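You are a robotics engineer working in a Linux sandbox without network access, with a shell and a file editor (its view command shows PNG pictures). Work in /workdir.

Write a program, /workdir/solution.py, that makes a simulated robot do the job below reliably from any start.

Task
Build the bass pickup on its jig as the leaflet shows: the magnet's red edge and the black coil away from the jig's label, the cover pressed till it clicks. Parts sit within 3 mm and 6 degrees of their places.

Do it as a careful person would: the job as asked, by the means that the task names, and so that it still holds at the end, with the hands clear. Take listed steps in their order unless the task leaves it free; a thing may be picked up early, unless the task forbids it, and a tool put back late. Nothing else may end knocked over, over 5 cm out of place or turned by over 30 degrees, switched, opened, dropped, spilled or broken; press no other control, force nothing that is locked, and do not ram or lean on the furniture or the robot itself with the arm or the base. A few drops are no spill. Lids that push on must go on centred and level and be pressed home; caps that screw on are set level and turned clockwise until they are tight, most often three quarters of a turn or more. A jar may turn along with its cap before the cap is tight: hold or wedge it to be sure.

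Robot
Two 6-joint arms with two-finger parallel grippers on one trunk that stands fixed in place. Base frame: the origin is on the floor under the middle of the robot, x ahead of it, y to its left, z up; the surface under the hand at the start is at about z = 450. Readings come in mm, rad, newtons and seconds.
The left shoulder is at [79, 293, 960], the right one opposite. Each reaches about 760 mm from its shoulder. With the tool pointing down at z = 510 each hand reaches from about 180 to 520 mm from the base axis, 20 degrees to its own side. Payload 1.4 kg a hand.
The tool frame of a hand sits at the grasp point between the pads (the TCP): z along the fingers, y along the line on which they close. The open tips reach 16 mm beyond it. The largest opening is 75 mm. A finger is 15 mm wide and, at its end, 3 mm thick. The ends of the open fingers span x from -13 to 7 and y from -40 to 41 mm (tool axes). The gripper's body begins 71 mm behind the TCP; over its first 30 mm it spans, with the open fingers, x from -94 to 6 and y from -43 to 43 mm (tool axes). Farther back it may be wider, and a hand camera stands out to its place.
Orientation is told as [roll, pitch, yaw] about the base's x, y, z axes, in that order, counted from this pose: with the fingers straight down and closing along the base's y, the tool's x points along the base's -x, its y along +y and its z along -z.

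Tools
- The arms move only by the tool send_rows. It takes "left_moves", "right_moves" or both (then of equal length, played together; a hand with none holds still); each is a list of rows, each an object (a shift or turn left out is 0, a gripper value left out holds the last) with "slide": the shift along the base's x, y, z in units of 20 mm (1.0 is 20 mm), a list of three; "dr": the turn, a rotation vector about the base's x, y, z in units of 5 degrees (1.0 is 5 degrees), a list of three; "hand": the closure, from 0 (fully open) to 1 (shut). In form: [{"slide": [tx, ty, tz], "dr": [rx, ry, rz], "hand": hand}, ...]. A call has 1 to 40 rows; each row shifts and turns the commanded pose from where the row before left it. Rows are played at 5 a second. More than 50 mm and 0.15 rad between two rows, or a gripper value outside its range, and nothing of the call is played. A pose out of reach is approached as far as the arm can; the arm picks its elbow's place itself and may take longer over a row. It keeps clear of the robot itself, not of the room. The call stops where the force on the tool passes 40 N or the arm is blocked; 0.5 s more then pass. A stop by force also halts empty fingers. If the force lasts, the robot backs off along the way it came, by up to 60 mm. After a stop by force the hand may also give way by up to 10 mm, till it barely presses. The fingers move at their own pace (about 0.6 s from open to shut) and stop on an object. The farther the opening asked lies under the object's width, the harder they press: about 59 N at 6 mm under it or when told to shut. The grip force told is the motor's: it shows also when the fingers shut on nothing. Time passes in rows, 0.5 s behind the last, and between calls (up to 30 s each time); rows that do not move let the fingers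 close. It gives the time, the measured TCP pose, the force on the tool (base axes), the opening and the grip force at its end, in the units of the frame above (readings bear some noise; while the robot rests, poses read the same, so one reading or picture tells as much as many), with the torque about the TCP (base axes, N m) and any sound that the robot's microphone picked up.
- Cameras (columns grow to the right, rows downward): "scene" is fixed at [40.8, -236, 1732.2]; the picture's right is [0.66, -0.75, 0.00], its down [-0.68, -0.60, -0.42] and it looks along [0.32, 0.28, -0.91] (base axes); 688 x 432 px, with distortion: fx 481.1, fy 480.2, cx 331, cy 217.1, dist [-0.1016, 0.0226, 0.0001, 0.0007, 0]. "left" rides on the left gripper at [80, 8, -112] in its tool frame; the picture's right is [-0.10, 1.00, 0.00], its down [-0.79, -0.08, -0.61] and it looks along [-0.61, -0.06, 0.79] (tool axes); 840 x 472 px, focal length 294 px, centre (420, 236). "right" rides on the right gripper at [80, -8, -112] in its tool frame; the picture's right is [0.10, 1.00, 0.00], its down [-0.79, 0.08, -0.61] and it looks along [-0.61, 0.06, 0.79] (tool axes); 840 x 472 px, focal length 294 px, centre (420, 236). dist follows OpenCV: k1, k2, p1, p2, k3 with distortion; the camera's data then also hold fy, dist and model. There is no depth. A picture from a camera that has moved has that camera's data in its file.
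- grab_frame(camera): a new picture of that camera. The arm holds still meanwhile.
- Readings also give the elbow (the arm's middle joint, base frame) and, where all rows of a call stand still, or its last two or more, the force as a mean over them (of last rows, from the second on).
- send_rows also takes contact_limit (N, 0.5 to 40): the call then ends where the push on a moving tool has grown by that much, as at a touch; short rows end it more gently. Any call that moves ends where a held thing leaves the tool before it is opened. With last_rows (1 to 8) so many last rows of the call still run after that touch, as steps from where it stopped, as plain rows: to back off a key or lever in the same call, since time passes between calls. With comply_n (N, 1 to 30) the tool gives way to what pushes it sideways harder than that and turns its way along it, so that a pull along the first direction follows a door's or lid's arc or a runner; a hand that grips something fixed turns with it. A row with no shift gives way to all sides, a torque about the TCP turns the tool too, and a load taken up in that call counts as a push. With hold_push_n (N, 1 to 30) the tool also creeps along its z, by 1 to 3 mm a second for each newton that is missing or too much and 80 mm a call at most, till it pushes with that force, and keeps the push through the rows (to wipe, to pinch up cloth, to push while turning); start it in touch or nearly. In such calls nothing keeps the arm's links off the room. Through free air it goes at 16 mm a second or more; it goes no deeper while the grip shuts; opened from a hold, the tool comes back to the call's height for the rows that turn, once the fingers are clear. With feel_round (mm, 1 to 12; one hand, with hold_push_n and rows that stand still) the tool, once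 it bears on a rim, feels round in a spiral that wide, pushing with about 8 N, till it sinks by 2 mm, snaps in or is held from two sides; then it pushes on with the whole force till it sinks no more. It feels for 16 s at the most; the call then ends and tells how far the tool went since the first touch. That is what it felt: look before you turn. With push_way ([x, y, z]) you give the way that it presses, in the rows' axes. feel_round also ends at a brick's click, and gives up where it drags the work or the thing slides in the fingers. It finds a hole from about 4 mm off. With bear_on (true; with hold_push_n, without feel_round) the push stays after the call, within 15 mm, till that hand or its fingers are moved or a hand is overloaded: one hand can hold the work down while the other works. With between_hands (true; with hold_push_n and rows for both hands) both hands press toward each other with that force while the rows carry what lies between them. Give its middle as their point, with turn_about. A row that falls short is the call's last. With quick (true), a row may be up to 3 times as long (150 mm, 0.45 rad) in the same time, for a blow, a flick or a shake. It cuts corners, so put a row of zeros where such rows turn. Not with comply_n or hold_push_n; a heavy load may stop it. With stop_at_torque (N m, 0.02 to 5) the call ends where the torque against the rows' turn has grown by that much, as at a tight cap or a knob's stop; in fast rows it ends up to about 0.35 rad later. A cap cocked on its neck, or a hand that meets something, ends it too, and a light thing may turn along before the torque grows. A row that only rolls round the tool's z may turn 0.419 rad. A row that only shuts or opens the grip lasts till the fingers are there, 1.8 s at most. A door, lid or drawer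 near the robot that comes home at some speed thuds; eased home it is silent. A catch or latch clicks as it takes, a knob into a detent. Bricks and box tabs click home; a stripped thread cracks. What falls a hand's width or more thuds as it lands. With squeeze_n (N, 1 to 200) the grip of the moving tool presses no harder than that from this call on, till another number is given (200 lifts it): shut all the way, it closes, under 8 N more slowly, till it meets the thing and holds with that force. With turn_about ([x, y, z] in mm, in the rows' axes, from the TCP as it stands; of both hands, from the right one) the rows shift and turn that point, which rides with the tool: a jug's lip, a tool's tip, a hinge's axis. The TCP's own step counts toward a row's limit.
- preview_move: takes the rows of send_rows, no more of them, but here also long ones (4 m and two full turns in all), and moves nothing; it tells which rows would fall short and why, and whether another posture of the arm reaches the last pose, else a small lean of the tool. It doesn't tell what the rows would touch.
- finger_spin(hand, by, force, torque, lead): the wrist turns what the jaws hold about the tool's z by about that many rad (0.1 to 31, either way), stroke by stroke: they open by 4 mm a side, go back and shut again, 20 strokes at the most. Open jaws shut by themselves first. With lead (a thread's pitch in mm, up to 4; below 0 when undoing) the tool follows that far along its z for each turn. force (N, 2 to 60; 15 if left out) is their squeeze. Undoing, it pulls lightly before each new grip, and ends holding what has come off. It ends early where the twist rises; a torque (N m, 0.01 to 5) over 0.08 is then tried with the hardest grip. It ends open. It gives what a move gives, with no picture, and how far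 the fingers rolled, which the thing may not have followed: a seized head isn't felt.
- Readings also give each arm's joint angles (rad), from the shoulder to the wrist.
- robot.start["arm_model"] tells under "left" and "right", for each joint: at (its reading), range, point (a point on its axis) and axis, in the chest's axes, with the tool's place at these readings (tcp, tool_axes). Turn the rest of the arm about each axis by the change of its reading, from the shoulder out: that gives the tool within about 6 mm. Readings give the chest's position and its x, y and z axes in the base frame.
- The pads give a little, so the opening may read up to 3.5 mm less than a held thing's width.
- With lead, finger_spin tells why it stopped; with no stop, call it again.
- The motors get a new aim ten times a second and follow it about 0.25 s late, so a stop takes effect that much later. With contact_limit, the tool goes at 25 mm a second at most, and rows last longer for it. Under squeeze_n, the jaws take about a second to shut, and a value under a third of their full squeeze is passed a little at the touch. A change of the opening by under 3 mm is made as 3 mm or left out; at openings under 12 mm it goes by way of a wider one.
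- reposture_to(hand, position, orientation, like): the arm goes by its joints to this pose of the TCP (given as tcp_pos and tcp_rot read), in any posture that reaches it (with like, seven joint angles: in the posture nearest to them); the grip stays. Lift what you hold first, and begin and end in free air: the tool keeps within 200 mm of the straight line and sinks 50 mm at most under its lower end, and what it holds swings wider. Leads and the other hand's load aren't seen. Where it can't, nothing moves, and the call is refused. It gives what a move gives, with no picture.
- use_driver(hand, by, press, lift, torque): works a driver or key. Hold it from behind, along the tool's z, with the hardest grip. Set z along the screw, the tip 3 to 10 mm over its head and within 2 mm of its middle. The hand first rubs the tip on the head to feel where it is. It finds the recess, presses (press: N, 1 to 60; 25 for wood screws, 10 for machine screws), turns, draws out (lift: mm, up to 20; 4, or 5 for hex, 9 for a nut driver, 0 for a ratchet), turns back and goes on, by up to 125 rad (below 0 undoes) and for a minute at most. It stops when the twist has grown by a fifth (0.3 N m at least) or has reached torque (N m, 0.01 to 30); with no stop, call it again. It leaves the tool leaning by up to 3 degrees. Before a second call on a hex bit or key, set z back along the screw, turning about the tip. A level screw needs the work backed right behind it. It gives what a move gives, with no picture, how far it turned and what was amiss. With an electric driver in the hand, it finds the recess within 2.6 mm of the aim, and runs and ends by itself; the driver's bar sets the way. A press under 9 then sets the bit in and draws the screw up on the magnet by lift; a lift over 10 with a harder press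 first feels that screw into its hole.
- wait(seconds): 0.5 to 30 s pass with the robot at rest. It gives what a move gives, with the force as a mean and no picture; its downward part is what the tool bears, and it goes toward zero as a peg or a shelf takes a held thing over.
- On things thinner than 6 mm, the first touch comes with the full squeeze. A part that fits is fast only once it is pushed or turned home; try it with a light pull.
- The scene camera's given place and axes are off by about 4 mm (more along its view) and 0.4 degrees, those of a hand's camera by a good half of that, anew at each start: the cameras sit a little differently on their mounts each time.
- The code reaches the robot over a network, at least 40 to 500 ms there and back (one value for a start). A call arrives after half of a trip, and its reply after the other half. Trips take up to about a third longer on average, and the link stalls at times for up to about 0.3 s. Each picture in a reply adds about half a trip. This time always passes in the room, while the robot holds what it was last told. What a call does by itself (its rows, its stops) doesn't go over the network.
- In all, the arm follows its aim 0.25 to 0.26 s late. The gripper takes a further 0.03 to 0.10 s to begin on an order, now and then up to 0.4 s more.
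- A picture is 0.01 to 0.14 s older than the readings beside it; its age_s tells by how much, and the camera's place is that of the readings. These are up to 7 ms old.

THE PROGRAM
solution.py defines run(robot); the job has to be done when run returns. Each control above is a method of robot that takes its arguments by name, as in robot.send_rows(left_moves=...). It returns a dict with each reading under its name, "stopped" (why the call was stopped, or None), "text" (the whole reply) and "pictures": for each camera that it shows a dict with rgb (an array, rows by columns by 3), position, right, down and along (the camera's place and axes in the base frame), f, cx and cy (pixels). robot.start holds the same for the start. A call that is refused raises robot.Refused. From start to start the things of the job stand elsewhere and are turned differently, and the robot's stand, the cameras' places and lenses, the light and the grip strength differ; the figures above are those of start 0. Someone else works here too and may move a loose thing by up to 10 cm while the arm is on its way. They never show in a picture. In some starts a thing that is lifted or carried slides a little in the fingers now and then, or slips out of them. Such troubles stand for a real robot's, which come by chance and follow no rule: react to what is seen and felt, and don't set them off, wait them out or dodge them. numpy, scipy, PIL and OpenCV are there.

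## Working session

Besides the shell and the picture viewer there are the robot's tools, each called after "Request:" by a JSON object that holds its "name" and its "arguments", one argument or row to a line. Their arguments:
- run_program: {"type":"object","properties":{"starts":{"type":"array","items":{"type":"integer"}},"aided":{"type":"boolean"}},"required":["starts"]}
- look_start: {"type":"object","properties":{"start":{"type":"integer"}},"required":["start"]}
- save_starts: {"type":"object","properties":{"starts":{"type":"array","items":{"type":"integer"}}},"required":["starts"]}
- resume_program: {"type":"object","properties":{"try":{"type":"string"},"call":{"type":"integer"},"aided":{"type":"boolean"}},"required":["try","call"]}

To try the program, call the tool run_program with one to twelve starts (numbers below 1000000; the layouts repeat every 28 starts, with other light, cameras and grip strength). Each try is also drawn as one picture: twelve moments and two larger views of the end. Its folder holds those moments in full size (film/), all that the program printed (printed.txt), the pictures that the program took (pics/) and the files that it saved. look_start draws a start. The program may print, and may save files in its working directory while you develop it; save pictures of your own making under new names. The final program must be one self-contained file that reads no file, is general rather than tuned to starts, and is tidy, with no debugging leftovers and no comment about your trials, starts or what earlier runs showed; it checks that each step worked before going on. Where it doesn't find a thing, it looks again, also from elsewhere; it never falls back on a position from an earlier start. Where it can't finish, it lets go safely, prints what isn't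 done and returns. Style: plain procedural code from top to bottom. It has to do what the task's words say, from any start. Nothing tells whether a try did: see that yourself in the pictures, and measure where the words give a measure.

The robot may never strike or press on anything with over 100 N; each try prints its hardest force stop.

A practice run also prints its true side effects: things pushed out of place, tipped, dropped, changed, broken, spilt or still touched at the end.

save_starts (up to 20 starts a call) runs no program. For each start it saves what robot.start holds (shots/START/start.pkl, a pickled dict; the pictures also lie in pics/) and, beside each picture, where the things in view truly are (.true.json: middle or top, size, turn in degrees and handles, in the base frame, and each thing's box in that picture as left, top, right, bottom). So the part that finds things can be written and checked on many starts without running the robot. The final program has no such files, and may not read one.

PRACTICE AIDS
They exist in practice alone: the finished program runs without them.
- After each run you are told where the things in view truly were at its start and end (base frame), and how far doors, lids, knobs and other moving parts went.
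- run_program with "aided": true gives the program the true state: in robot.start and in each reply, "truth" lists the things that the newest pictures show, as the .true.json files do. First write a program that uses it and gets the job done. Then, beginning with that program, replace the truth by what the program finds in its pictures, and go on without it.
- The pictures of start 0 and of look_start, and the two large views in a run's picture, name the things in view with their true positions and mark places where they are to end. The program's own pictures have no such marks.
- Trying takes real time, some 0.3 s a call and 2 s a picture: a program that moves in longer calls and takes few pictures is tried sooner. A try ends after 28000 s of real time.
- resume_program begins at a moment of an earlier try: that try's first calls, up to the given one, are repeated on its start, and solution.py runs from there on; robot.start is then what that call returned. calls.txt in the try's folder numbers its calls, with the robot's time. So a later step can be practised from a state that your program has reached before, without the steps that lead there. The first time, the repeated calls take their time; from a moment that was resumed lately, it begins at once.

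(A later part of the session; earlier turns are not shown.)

```bash
cd /workdir && cat src/e_find.py src/f_plan.py
```

```text
# ---------------------------------------------------------------- finding things

CELL = 2.0
GRID = np.stack(np.meshgrid(np.arange(150, 790, CELL), np.arange(-340, 428, CELL), [BENCH_Z],
                            indexing="ij"), -1)[:, :, 0]
ON_BENCH = spread([10, 10, 0.2], [0.1, 0.1, 10])
PROPPED = spread(10, 10)
STANDING = spread([5, 5, 0.3], [0.2, 0.2, 0.01])
FALLEN = spread(4, [10, 10, 0.01])
ON_GUIDES = spread([0.6, 0.6, 3], [2, 2, 0.7])
KNOWN = spread(0.25, 0.15)

CREAM, BLACK, WOOD, RED = (0.55, 0.5, 0.3), (-0.9, -0.9, -0.85), (0.4, 0.15, -0.25), (0.3, -1.0, -1.0)
COIL_HOLES = [(4, 4, x, 0, BLACK) for x in POLE_HOLES]
LOOKS = {   # kind of shape, heights of the face that is looked for, its patches (half sizes, middle, tone)
    "rack": ("rack", (12,), [(76, 34, 0, 0, WOOD)]
             + [(4, 4, x, j * 20, BLACK) for x in (-54, -18, 18, 54) for j in BOTH]),
    "cover": ("cover", (23,), [(50, 28, 0, 0, BLACK)]),
    "ring": ("ring", (11,), [(66, 37, 0, 0, CREAM), (50, 28, 0, 0, (0, 0, 0))]),
    "cream coil": ("coil", (12,), [(44, 11, 0, 0, CREAM)] + COIL_HOLES),
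    "black coil": ("coil", (12,), [(44, 11, 0, 0, BLACK)]),
    "magnet": ("magnet", (8,), [(36, 6.5, 0, 0, BLACK), (36, 2.5, 0, 4.5, RED)]),
    "plate": ("plate", (11, 15, 19), [(44, 3, 0, j * 21, WOOD) for j in BOTH]),
    "rest": ("rest", (7,), [(5, 30, i * 30, 0, WOOD) for i in BOTH] + [(25, 6, 0, 0, WOOD)]),
}


def add_thing(name, kind, pose, freedom=ON_BENCH):
    """Notes a thing; its freedom is the covariance of the ways in which it can lie otherwise."""
    THINGS[name] = {"name": name, "kind": kind, "shape": SHAPES[kind], "pose": pose, "prior": pose,
                    "spread": freedom, "freedom": freedom, "loose": kind in GRIPS}
    return THINGS[name]


def note_miss(thing):
    """Notes a spot at which a thing could not be had, so that it is trusted less from now on."""
    JOB["misses"].append(carry(thing["pose"], thing["shape"]["size"] * UP / 2))


def settle(thing):
    thing.update(prior=thing["pose"], spread=KNOWN)


def tones(view, colours):
    """Colours of the picture as logarithms, counted from the colour of the bench."""
    if "bench" not in view:
        pixels = project(view, GRID[40:220:4, 60:320:4].reshape(-1, 3))
        seen = sample(view["rgb"], pixels)[sample(view["free"], pixels)]
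        view["bench"] = np.median(seen if len(seen) else view["rgb"].reshape(-1, 3), axis=0).astype(np.float32)
    return np.log((colours + np.float32(10)) / (view["bench"] + 10))


def smooth(view):
    return cv2.GaussianBlur(view["rgb"], (0, 0), 0.7)


def tones_at(view, points):
    return tones(view, sample(smooth(view), project(view, points)))


def blueness(view):
    return np.clip((cv2.transform(tones(view, smooth(view)), np.array([[-1, 0, 1]])) - 0.3) / 0.25, 0, 1)


def label_in_front(views, jig):
    """Whether the jig's face at -y is less blue in its middle than toward its ends, unless it cannot be seen."""
    along = np.arange(-78, 79, 3.0)
    points = carry(jig["pose"], np.c_[along, np.full(len(along), -45), np.full(len(along), 7.5)])
    paler = []
    for view in views:
        eye = carry(inv(jig["pose"]), view["pose"][:3, 3])
        if eye[1] + 45 < -0.25 * norm(eye) and in_sight(view, points, jig).mean() > 0.7:
            blue = tones_at(view, points) @ [-1, 0, 1]
            paler.append(np.median(blue[abs(along) > 42]) - np.median(blue[abs(along) < 33]))
    return len(paler) < 2 or np.median(paler) > 0.15


def find_jig(views):
    """Finds the blue jig and calibrates both arms on its outline. The label ends up at the jig's -y."""
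    votes, looks = 0, 1
    for view in views:
        pixels = project(view, GRID + 16 * UP)
        votes = votes + sample(blueness(view) * view["free"], pixels)
        looks = looks + sample(view["free"], pixels)
    count, labels, stats, _ = cv2.connectedComponentsWithStats((votes / looks > 0.4).astype(np.uint8))
    if count < 2 or stats[1:, 4].max() * CELL ** 2 < 7000:
        return False
    spots = GRID[labels == 1 + stats[1:, 4].argmax()][:, :2]
    long_way = np.linalg.eigh(np.cov(spots.T))[1][:, 1]
    pose = on_bench(*spots.mean(0), np.arctan2(long_way[1], long_way[0]) % np.pi - np.pi)
    jig = add_thing("jig", "jig", pose, spread([30, 30, 0.1], [0.05, 0.05, 10]))
    jig["shape"] = shape_of([outline(85, 45, 14)], [box(1, 1, 0, 1)])
    for view in views:
        view["image"] = (100 * cv2.GaussianBlur(blueness(view), (0, 0), 1.5)).astype(np.uint8)
    adjust(views, [jig], (50, 50, 35, 25, 15, 10), calibrate=True)
    for view in views:
        view["image"] = view["rgb"]
    jig["shape"] = SHAPES["jig"]
    for looseness in (8, 3):
        for view in views:
            align_view(view, jig, looseness)
        adjust(views, [jig], (3, 2.5, 2), calibrate=True, looseness=looseness / 2)
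    if not label_in_front(views, jig):
        jig["pose"] = jig["prior"] = jig["pose"] @ spin(2, np.pi)
    return True


def cell_of(points):
    """The column and row in the grid of cells."""
    return (points - GRID[0, 0])[..., 1::-1] / CELL


def footprint(thing, margin):
    """Which cells lie under the thing."""
    covered = np.zeros(GRID.shape[:2], np.uint8)
    for corners in box_corners(thing["shape"]["boxes"], margin):
        hull = cv2.convexHull(np.round(16 * cell_of(carry(thing["pose"], corners))).astype(np.int32))
        cv2.fillConvexPoly(covered, hull, 1, shift=4)
    return covered > 0


def from_above(view, image, height):
    """An image of the view, laid onto the cells at this height over the bench."""
    lens = np.array([[view["f"], 0, view["centre"][0]], [0, view["f"], view["centre"][1]], [0, 0, 1]])
    cells = np.c_[[0, CELL, 0, 0], [CELL, 0, 0, 0], np.r_[GRID[0, 0] + height * UP, 1]]
    return cv2.warpPerspective(image, lens @ inv(view["pose"])[:3] @ cells, GRID.shape[1::-1],
                               flags=cv2.INTER_LINEAR | cv2.WARP_INVERSE_MAP)


def view_weights(view, height):
    """How much the view tells about each cell: the nearer the more, and nothing where it is hidden."""
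    x, y, z = view["pose"][:3, 3]
    away = (GRID[:, :1, 0] - x) ** 2 + (GRID[:1, :, 1] - y) ** 2 + (z - BENCH_Z) ** 2
    ahead = (GRID - view["pose"][:3, 3]) @ view["pose"][:3, 2] > 0
    return (from_above(view, view["free"].astype(np.uint8), height) * ahead * (200 ** 2 / away) ** 2).astype(np.float32)


def bench_mosaic(views, height):
    """The tones at this height over the bench, counted from those of the bare bench nearby; 0 beyond it."""
    total, weights = 0, 1e-6
    for view in views:
        weight = view_weights(view, height)[..., None]
        total, weights = total + weight * tones(view, from_above(view, smooth(view), height)), weights + weight
    mosaic, bench = total / weights, 0
    for limit in (0.3, 0.2, 0.12):
        bare = (abs(mosaic - bench).max(2) < limit) & (np.ptp(mosaic - bench, axis=2) < limit / 2)
        bare = cv2.morphologyEx((bare & (weights[..., 0] > 0.005)).astype(np.uint8), cv2.MORPH_OPEN, np.ones((5, 5)))
        sums = cv2.GaussianBlur(np.dstack([mosaic * bare[..., None], bare]).astype(np.float32), (0, 0), 20)
        bench = sums[..., :3] / (sums[..., 3:] + 1e-3)
    inside = np.zeros(bare.shape, bool)
    front, right = (np.argmax(counts > 0.25 * counts.max()) for counts in (bare.sum(1), bare.sum(0)))
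    inside[max(front - 3, 0):, max(right - 3, 0):] = True
    return ((mosaic - bench) * (inside[..., None] & (weights > 0.005))).astype(np.float32)


def likely_places(mosaic, patches):
    """The places and turns at which the patches match the mosaic best, with their scores."""
    half = np.abs(np.array([patch[:4] for patch in patches])).reshape(-1, 2, 2).sum(1).max(0) + 7
    cells = int(norm(half) / CELL) + 1
    offsets = CELL * np.stack(np.mgrid[-cells:cells + 1, -cells:cells + 1], -1)
    colour_only = 0.75 * (patches[0][4] == WOOD)
    mosaic = mosaic - colour_only * mosaic.mean(2, keepdims=True)
    size = mosaic.shape[:2]
    spectrum = fft.rfft2(np.roll(np.dstack([mosaic, (mosaic ** 2).sum(2)]), (cells, cells), (0, 1)).transpose(2, 0, 1))
    best, turns = np.zeros(size), np.zeros(size)
    for turn in rad(np.arange(0, 360 if patches[-1][4] == RED else 180, 5)):
        local = offsets @ spin(2, turn)[:2, :2]
        template = np.zeros((4,) + local.shape[:2], np.float32)
        for half_x, half_y, x, y, tone in patches:
            share = np.clip(([half_x, half_y] - abs(local - [x, y])) / CELL + 0.5, 0, 1).prod(2)
            template[:3] += share * (np.reshape(tone, (3, 1, 1)) - template[:3])
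        template -= colour_only * template[:3].mean(0)
        template[3] = (abs(local) < half).all(2)
        product = spectrum * fft.rfft2(template, size).conj()
        match, energy, own = fft.irfft2(product[:3].sum(0)), fft.irfft2(product[3]), (template[:3] ** 2).sum()
        score = match / np.sqrt(own * (np.maximum(energy, 0) + 0.15 * own))
        turns[score > best] = turn
        best = np.maximum(best, score)
    peaks = np.argwhere((best == cv2.dilate(best, np.ones((11, 11)))) & (best > 0.35))
    return [(best[i, j], *GRID[i, j, :2], turns[i, j]) for i, j in peaks]


def best_views(views, thing, count):
    """The views that show most of the thing, and from nearest."""
    worth = [len(visible_edges(view, thing)) / norm(view["pose"][:3, 3] - thing["pose"][:3, 3]) ** 2
             for view in views]
    return [views[k] for k in np.argsort(worth)[::-1][:count] if worth[k] > 0]


def fit_part(name, views, kind, heights, patches):
    """Looks for a large thing by its colours and where it was let go, and checks each guess by its edges.

    Gives for each good fit its rank, the share of its edges that are seen, its kind, its pose and its freedom.
    """
    taken = np.any([footprint(thing, 3) for thing in THINGS.values() if thing["kind"] != "pole"], axis=0)
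    places = [place + (height - heights[0],) for height in heights
              for place in likely_places(bench_mosaic(views, height) * ~taken[..., None], patches)]
    guesses = []
    for match, x, y, turn, lift in sorted(places, reverse=True)[:4]:
        if match > max(places)[0] - 0.15:
            guesses.append((0.5 * match, on_bench(x, y, turn), ON_BENCH, spread([3, 3, 0.2], [0.1, 0.1, 3])))
            guesses.append((0.5 * match - 0.06, on_bench(x, y, turn, lift), PROPPED, spread([3, 3, 4], [4, 4, 3])))
    if name in JOB["let_go"]:
        pose = JOB["let_go"][name]
        floor = support_height(carry(pose, SHAPES[kind]["edges"][:, :3]))
        for height in {floor.max(), floor.mean()}:
            part = {"shape": SHAPES[kind], "pose": on_bench(*pose[:2, 3], heading(pose), height)}
            twist, _ = search(best_views(views, part, 5), part, spread([12, 12, 5], [12, 9, 12]), count=20000)
            guesses.append((0.25, part["pose"] @ twist_pose(twist), PROPPED, spread([3, 3, 1.5], 3)))
    fits = []
    for bonus, pose, freedom, scope in guesses:
        part = {"shape": SHAPES[kind], "pose": pose}
        twist, score = search(best_views(views, part, 5), part, scope, (MEDIUM, FINE), 1200)
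        if score > 0.45:
            fits.append((score + bonus, score, kind, pose @ twist_pose(twist), freedom))
    return fits


def find_part(name, views):
    """Notes a large thing if it is found. One that has been handled may have come to stand on its edge."""
    fits = fit_part(name, views, *LOOKS[name])
    kind = LOOKS[name][0] + " on edge"
    if name in JOB["let_go"] and kind in SHAPES:
        half_x, half_y, top = SHAPES[kind]["size"]
        fits += fit_part(name, views, kind, (top,), [(half_x, half_y, 0, 0, BLACK)])
    if fits:
        _, score, kind, pose, freedom = max(fits, key=lambda fit: fit[0])
        add_thing(name, kind, pose, freedom)["score"] = score


def find_red_edge(views, thing):
    """Turns a magnet's frame about if the views show its red edge at -y."""
    if thing["kind"] == "magnet" and views:
        strips = [carry(thing["pose"], line((-30, y, 8), (30, y, 8))[:, :3]) for y in (-4.2, 4.2)]
        near, far = (np.median([tones_at(view, strip) @ [1, -1, 0] for view in views]) for strip in strips)
        if near > far + 0.15:
            thing["pose"] = thing["prior"] = thing["pose"] @ spin(2, np.pi)


def like_steel(views, pose, heights, darkest):
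    """Whether the views show a pole at these heights neither dark nor coloured."""
    colours = np.array([tones_at(view, carry(pose, np.outer(heights, UP))) for view in views])
    return (len(views) > 1 and np.median(colours, axis=(0, 2)).mean() > darkest
            and np.median(np.ptp(colours, axis=2), axis=0).mean() < 0.25)


def find_at_place(views, step):
    """Looks for a part on the guides of its step. A large one has to have been let go there."""
    place, fits = THINGS[step["on"]]["pose"] @ shift(*step["at"]), []
    found, left = THINGS.get(step["name"]), JOB["let_go"].get(step["name"], shift())
    if step["kind"] != "pole" and norm((left - place)[:2, 3]) > 15:
        return
    if found and norm((found["pose"] - place)[:2, 3]) > 8 and found["score"] > 0.55:
        return
    THINGS.pop(step["name"], None)
    for height in np.arange(0.5, step["entry"], 3):
        part = {"shape": SHAPES[step["kind"]], "pose": place @ shift(z=height)}
        chosen = best_views(views, part, 6)
        twist, score = search(chosen, part, spread([0.4, 0.4, 0.8], [1.5, 1.5, 0.5]), (MEDIUM, FINE), 300, 15)
        pose = part["pose"] @ twist_pose(twist)
        if height + twist[2] > -2.5 and (step["kind"] != "pole" or like_steel(chosen, pose, [POLE_HEIGHT], -0.7)):
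            fits.append((score, pose))
    score, pose = max(fits, key=lambda fit: fit[0], default=(0, None))
    if score > (found["score"] - 0.05 if found else 0.45):
        add_thing(step["name"], step["kind"], pose, ON_GUIDES)["score"] = score
    elif found:
        THINGS[step["name"]] = found


def find_leaflet(mosaic):
    """The foot of the leaflet is the long straight edge behind the jig where the bench turns white."""
    rise = cv2.Sobel(mosaic.mean(2), -1, 0, 1, ksize=5)
    x, y = THINGS["jig"]["pose"][:2, 3]
    along = np.arange(-150, 150, 4.0)
    feet = []
    for turn in rad(np.arange(-15, 15.1, 0.5)):
        for foot in np.arange(x + 130, GRID[-1, 0, 0], CELL):
            cells = cell_of(np.c_[foot - along * np.tan(turn), y + along, along])
            feet.append((np.percentile(sample(rise, cells), 30), foot, turn))
    strength, foot, turn = max(feet)
    if strength > 1.5:
        settle(add_thing("leaflet", "leaflet", on_bench(foot - 8, y, turn) @ spin(1, rad(22))))


def known_edges(view):
    """Which pixels lie on the edges of known things."""
    known = np.zeros(view["free"].shape, np.uint8)
    for thing in THINGS.values():
        edges = visible_edges(view, thing)
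        ends = [project(view, carry(thing["pose"], edges[:, :3] + s * 2 * edges[:, 3:])) for s in BOTH]
        cv2.polylines(known, list(np.stack(ends, 1).round().astype(np.int32)), False, 1, 4)
    return known > 0
< truncated lines 293-375 >
...d(peaks, key=lambda peak: -votes[tuple(peak)])[:count]]


def loose_poles():
    return [thing for thing in THINGS.values() if thing["kind"] == "pole" and thing["loose"]]


def note_poles(fits, least, wanted):
    """Adds the best of the fitted poles until as many as wanted are known."""
    for score, pose, freedom in sorted(fits, key=lambda fit: -fit[0]):
        middle = carry(pose, [0, 0, 12.5])
        apart = [norm(carry(pole["pose"], [0, 0, 12.5]) - middle) for pole in loose_poles()]
        if score > least and len(apart) < wanted and min(apart, default=99) > 9:
            name = next(f"pole {k}" for k in range(1, 99) if f"pole {k}" not in THINGS)
            add_thing(name, "pole", pose, freedom)["score"] = score


def find_poles(views, wanted):
    """Looks for standing poles first, and for fallen ones if some are missing."""
    cells = stray_votes(views, 23) > 0.012
    wanted += len(loose_poles())
    fits = [fit_pole(views, spot, False) for spot in best_cells(standing_votes(views, cells), 0.1, wanted + 6)]
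    note_poles(fits, 0.38, wanted)
    if len(loose_poles()) < wanted:
        spots = best_cells(stray_votes(views, 7), 0.025, 24)
        for view in views:
            view["maps"] = edge_maps({"rgb": view["rgb"], "free": view["free"] & ~known_edges(view)})
        note_poles(fits + [fit_pole(views, spot, True) for spot in spots], -np.inf, wanted)


def map_bench(views):
    """Notes the leaflet and the cells that show bare bench."""
    mosaic = bench_mosaic(views, 0)
    find_leaflet(mosaic)
    bare = (abs(mosaic).max(2) < 0.16) & (mosaic != 0).any(2)
    JOB["bare"] = cv2.morphologyEx(bare.astype(np.uint8), cv2.MORPH_OPEN, np.ones((5, 5))) > 0


def check_coils(views):
    """Counts a coil as loose again if it has no poles in it yet and the views do not show it in its place."""
    for name in {step["on"] for step in STEPS if step["kind"] == "pole"} & set(THINGS):
        if not any(done(step) for step in STEPS if step["on"] == name):
            if search(best_views(views, THINGS[name], 6), THINGS[name], KNOWN, (FINE,), 20, 4)[1] < 0.45:
                JOB["let_go"][name] = THINGS.pop(name)["pose"]


def find_everything(views):
    """Finds the jig, the fixtures and all parts that are not built in yet. Tells whether there is a jig."""
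    for thing in [thing for thing in THINGS.values() if thing["loose"]]:
        del THINGS[thing["name"]]
    if "jig" in THINGS:
        for view in views:
            align_view(view, THINGS["jig"], 3)
        adjust(views, list(THINGS.values()), (3, 2))
        check_coils(views)
    elif not find_jig(views):
        return False
    for name in sorted(LOOKS, key=lambda name: name in JOB["let_go"]):
        if name not in THINGS:
            find_part(name, views)
    find_at_place(views, steps_left()[0])
    adjust(views, list(THINGS.values()), (3, 2, 1.5), calibrate=True)
    map_bench(views)
    find_poles(views, 8 - sum(thing["kind"] == "pole" for thing in THINGS.values()))
    for thing in THINGS.values():
        if thing["loose"]:
            find_red_edge(best_views(views, thing, 4), thing)
        settle(thing)
    return True


# ---------------------------------------------------------------- planning

LEANS = rad(np.arange(-45, 56, 5))
SKEWS = rad([0, 15, -15, 30, -30, 45, -45])
GAPS = (9.0, 6.0, 3.5)      # room between an open finger and the part
DETOUR = 4.0                # cost of setting a part down and gripping it anew
BODY_FRONT, BODY_TOP = 163.0, 858.0
BULK = box_corners([[-94, -43, -110, 8, 43, -71], [-94, -30, -71, -70, 30, -50], [66, -21, -130, 92, 21, -104],
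                    [-82, -38, -200, -6, 38, -110]]).reshape(-1, 3)
SIGHT = np.linspace([80, 0, -112], [0, 0, FINGER_TIP], 12)   # from the camera to the fingertips


def gripper_points():
    """Points on the shut gripper, and how far each moves for one mm of opening."""
    points = []
    for z in np.r_[np.arange(FINGER_TIP, -30, -4), -38, -48, -60]:
        front, back, thickness = (np.interp(-z, -FINGER_PROFILE[:, 0], FINGER_PROFILE[:, k]) for k in (1, 2, 3))
        points += [(x, j * y, z, j / 2) for x in np.linspace(back, front + 0.5, min(2 + int((front - back) / 5), 9))
                   for y in (0, thickness) for j in BOTH]
    points += [tuple(point) + (0,) for point in BULK]
    points += [(x, y, z, 0) for x, z in ((92, -104), (79, -98), (92, -130), (66, -104)) for y in range(-21, 22, 7)]
    return np.array(points)


GRIPPER = gripper_points()


def gripper_at(tools, openings):
    points = GRIPPER[:, :3] + np.multiply.outer(np.multiply.outer(openings, GRIPPER[:, 3]), [0, 1, 0])
    return carry(tools, points)


def clearance(tools, openings, but=None):
    """For each tool pose, the least room between the gripper and the bench or a known thing."""
    points = gripper_at(tools, np.broadcast_to(openings, len(tools))).astype(np.float32)
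    margins = 0.03 * np.maximum(FINGER_TIP - 10 - GRIPPER[:, 2], 0)
    room = points[..., 2] - BENCH_Z + 2.5 * (margins == 0)
    for thing in THINGS.values():
        if thing is not but:
            corners = carry(thing["pose"], box_corners(thing["shape"]["boxes"]).reshape(-1, 3))
            near = ((points > corners.min(0) - 10) & (points < corners.max(0) + 10)).all(-1)
            local, boxes = carry(inv(thing["pose"]), points[near])[:, None], thing["shape"]["boxes"]
            outside = np.maximum(boxes[:, :3] - local, local - boxes[:, 3:])
            away = norm(np.maximum(outside, 0), axis=2) + np.minimum(outside.max(2), 0)
            room[near] = np.minimum(room[near], away.min(1))
    return (room - margins).min(1)


def body_cost(points):
    """How near each set of points comes to the robot's body."""
    ahead = np.where(points[..., 2] < BODY_TOP, points[..., 0], np.inf).min(-1) - BODY_FRONT
    return np.where(ahead > 0, 2 * np.maximum(1 - ahead / 20, 0) ** 2, np.inf)


def reach_cost(hand, tools):
    """How near the arm comes to its limits, the bench and the robot's body; infinite beyond them."""
    stack = tools.reshape(-1, 4, 4)
    room = np.minimum(joint_room(joints_for(hand, stack)), joint_room(joints_for(hand, shift(z=50) @ stack)) + 0.02)
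    bulk = carry(stack, BULK)
    above = bulk[..., 2].min(1) - BENCH_Z
    cost = 0.15 / np.maximum(room, 1e-3) + np.maximum(1 - above / 12, 0) ** 2 + body_cost(bulk + [8, 0, 0])
    return np.where((room > 0.03) & (above > 2), cost, np.inf).reshape(tools.shape[:-2])


def pose_cost(hand, tools, openings, but=None):
    """The cost of reach and of tight room together."""
    cost = reach_cost(hand, tools)
    able = np.isfinite(cost)
    if able.any():
        tools, openings = tools[able], np.broadcast_to(openings, cost.shape)[able]
        room = clearance(tools, openings, but)
        cost[able] += np.where(room > 0, 3 * np.maximum(1 - room / 4.5, 0) ** 2, np.inf)
        cost[able] += body_cost(gripper_at(pose_as_read(hand, tools), openings)) + body_cost(carry(tools, SIGHT))
    return cost


def lean_cost(tools):
    """An upright hand sees best where a part goes."""
    return ((np.arcsin(-tools[..., 2, 0]) + rad(5)) / rad(28)) ** 2


def aiming_cost(tools):
    """From far aside, the camera cannot tell the height of a part from its place."""
    beyond = np.maximum(np.arcsin(-tools[..., 2, 0]) - rad(27), 0)
    return lean_cost(tools) + np.where(beyond < rad(20), beyond / rad(2), np.inf)


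def grasps_of(kind):
    """Tool poses in a part's frame, with the widths there and their costs."""
    grasps, widths, costs = [], [], []
    for x, y, z, yaw, width, cost in GRIPS[kind]:
        for turn in (yaw, yaw + np.pi)[:1 if kind == "pole" else 2]:
            for lean in LEANS:
                lift = 5 * abs(np.sin(lean)) * (kind != "pole")
                grasps.append(hand_pose(x, y, z + lift, turn, lean) @ shift(-0.6, 0, -FINGER_TIP))
                widths.append(width)
                costs.append(cost + (x * np.cos(turn) + y * np.sin(turn)) / 30)
    return np.array(grasps), np.array(widths), np.array(costs)


def same_turns(kind):
    """The turns about its upright axis that leave a part as it was."""
    return spin(2, rad(np.arange(0, 360, {"pole": 15, "magnet": 360}.get(kind, 180))))


def same_poses(thing):
    """The poses that describe the thing equally well: a pole may be rolled, or turned end for end."""
    pose = thing["pose"]
    if thing["kind"] != "pole":
        return pose[None]
    ends = [pose, pose @ shift(z=POLE_HEIGHT) @ spin(0, np.pi)]
    if abs(pose[2, 2]) > 0.95:
        return ends[int(pose[2, 2] < 0)] @ same_turns("pole")
    return np.array([end @ spin(2, np.arctan2(end[2, 1], end[2, 0]) + half) for end in ends for half in (0, np.pi)])


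def is_on_edge(thing):
    return thing["kind"].endswith("on edge")


def free_spots(thing):
    """Poses in which the thing could lie on the bare bench, each with a cost for being crowded."""
    taken = ~JOB["bare"] & ~footprint(thing, 10)
    for other in THINGS.values():
        if other is not thing:
            taken |= footprint(other, 0)
    room = cv2.distanceTransform((~taken).astype(np.uint8), cv2.DIST_L2, 3) * CELL
    pitch = 50 if thing["kind"] == "pole" else 25
    spots = np.array([on_bench(x, y, turn) for x in range(270, 560, pitch) for y in range(-300, 301, pitch)
                      for turn in rad(np.arange(0, 360, 30))])
    half_x, half_y = thing["shape"]["size"][:2]
    points = [(x, y, 0) for x in np.linspace(-half_x, half_x, 7) for y in (-half_y, 0, half_y)]
    margins = sample(room, cell_of(carry(spots, points))).min(1)
    return spots[margins > 14], (30 / margins[margins > 14]) ** 2


def places_for(step):
    """The poses that complete a step, as offsets from the part that it builds on."""
    return shift(*step["at"]) @ same_turns(step["kind"])


def placing_cost(hand, thing, step, grasps, widths):
    """The cost of each way to complete the step (rows) with each grasp (columns)."""
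    tools = (THINGS[step["on"]]["pose"] @ places_for(step) @ shift(z=step["drop"] + 1))[:, None] @ grasps
    return pose_cost(hand, tools, widths + 7, thing) + aiming_cost(tools) + (np.inf if is_on_edge(thing) else 0)


def stopovers(thing, step):
    """Free spots from which the step can be completed, with the cost of doing so.

    A thing that stands on its edge is set down there tipped so far that it falls flat.
    """
    grasps, widths, costs = grasps_of(thing["kind"])
    spots, crowding = free_spots(thing)
    if is_on_edge(thing):
        rims = [j * thing["shape"]["size"][1] for j in BOTH]
        tipped = np.array([shift(y=y) @ spin(0, -np.sign(y) * rad(50)) @ shift(y=-y) for y in rims])
        return (spots[:, None] @ tipped).reshape(-1, 4, 4), np.repeat(crowding, 2) + DETOUR
    remaining = np.full(len(spots), np.inf)
    for hand in SIDE:
        placing = placing_cost(hand, thing, step, grasps, widths).min(0) + costs
        best = np.argsort(placing)[:12]
        for turn in same_turns(thing["kind"])[::6]:
            again = reach_cost(hand, spots[:, None] @ turn @ grasps[best])
            remaining = np.minimum(remaining, (again + placing[best]).min(1))
    able = np.isfinite(remaining)
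    return spots[able], (remaining + crowding + DETOUR)[able]


def within_reach(hand, tool, opening=None):
    """Asks the robot whether it could play this pose, coming from above, with its fingers so far open."""
    arm = ARMS[hand]
    use(hand)
    if opening and tool[0, 3] < BODY_FRONT + 110 and abs(opening - arm["opening"]) > 3:
        set_fingers(hand, opening)
    goal = shift(x=-2) @ pose_as_read(hand, tool)
    path = [arm["command"], joints_for(hand, shift(z=50) @ goal, True)]
    poses = [tool_at(hand, q, True) for q in np.linspace(*path, 5)] + [shift(z=-3) @ goal]
    if np.isnan(poses).any():
        return False
    reply = JOB["robot"].preview_move(**{hand + "_moves": [row_between(a, b) for a, b in zip(poses, poses[1:])]})
    return "would fall short" not in reply["text"]


def choose_grasp(thing, step):
    """The best way to pick the thing up for this step, or None."""
    grasps, widths, costs = grasps_of(thing["kind"])
    spots, remaining = stopovers(thing, step)
    poses = same_poses(thing)
    options = []
    for hand in SIDE:
        onward = placing_cost(hand, thing, step, grasps, widths).min(0)
        for skew in SKEWS[:1 if thing["kind"] in ("pole", "ring") else None]:
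            if abs(skew) / rad(10) + 2 * (skew != 0) > min([option[0] for option in options], default=np.inf):
                break
            approaches = grasps.copy()
            approaches[:, :3, :3] = spin(2, skew)[:3, :3] @ grasps[:, :3, :3]
            approaches[:, :3, 3] = carry(grasps, [[0, 0, FINGER_TIP]])[:, 0] - FINGER_TIP * approaches[:, :3, 2]
            for gap in GAPS:
                openings = np.minimum(widths / np.cos(skew) + 16 * abs(np.tan(skew)) + 2 * gap, FULL_OPENING)
                picking = pose_cost(hand, poses[:, None] @ approaches, openings) + costs
                picking += abs(skew) / rad(10) + 2 * (skew != 0) + 0.3 * lean_cost(grasps) + 3 / gap
                for flat in np.argsort(picking, axis=None)[:60]:
                    p, g = np.unravel_index(flat, picking.shape)
                    if np.isfinite(picking[p, g]):
                        further = onward[g]
                        if further > DETOUR and len(spots):
                            further = min(further, (reach_cost(hand, spots @ grasps[g]) + remaining).min())
                        options.append((picking[p, g] + further + RNG.uniform(0, JOB["setbacks"]), {
                            "hand": hand, "pose": poses[p], "approach": approaches[g], "grasp": grasps[g],
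                            "opening": openings[g], "width": widths[g], "gap": gap}))
    for cost, plan in sorted(options, key=lambda option: option[0])[:60]:
        if np.isfinite(cost) and within_reach(plan["hand"], plan["pose"] @ plan["approach"], plan["opening"]):
            return dict(plan, cost=cost)
    return None


def spots_for(hand, step):
    """The stopovers that the held thing can be taken to, best first, and their costs."""
    thing = JOB["held"]
    spots, remaining = stopovers(thing, step)
    costs = pose_cost(hand, spots @ inv(thing["grip"]), thing["width"] + 10, thing) + remaining
    best = np.argsort(costs)[:min(np.isfinite(costs).sum(), 25)]
    return spots[best], costs[best]


def choose_place(hand, step):
    """The offset at which the held thing completes the step, or None if it had better be gripped anew."""
    thing, base, offsets = JOB["held"], THINGS[step["on"]], places_for(step)
    grasp = inv(thing["grip"])
    costs = placing_cost(hand, thing, step, grasp[None], thing["width"])[:, 0]
    limit = DETOUR if costs.min() < DETOUR else min(spots_for(hand, step)[1], default=np.inf)
    for k in np.argsort(costs):
        if costs[k] < limit and within_reach(hand, base["pose"] @ offsets[k] @ shift(z=step["drop"]) @ grasp):
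            return offsets[k]
    return None
```

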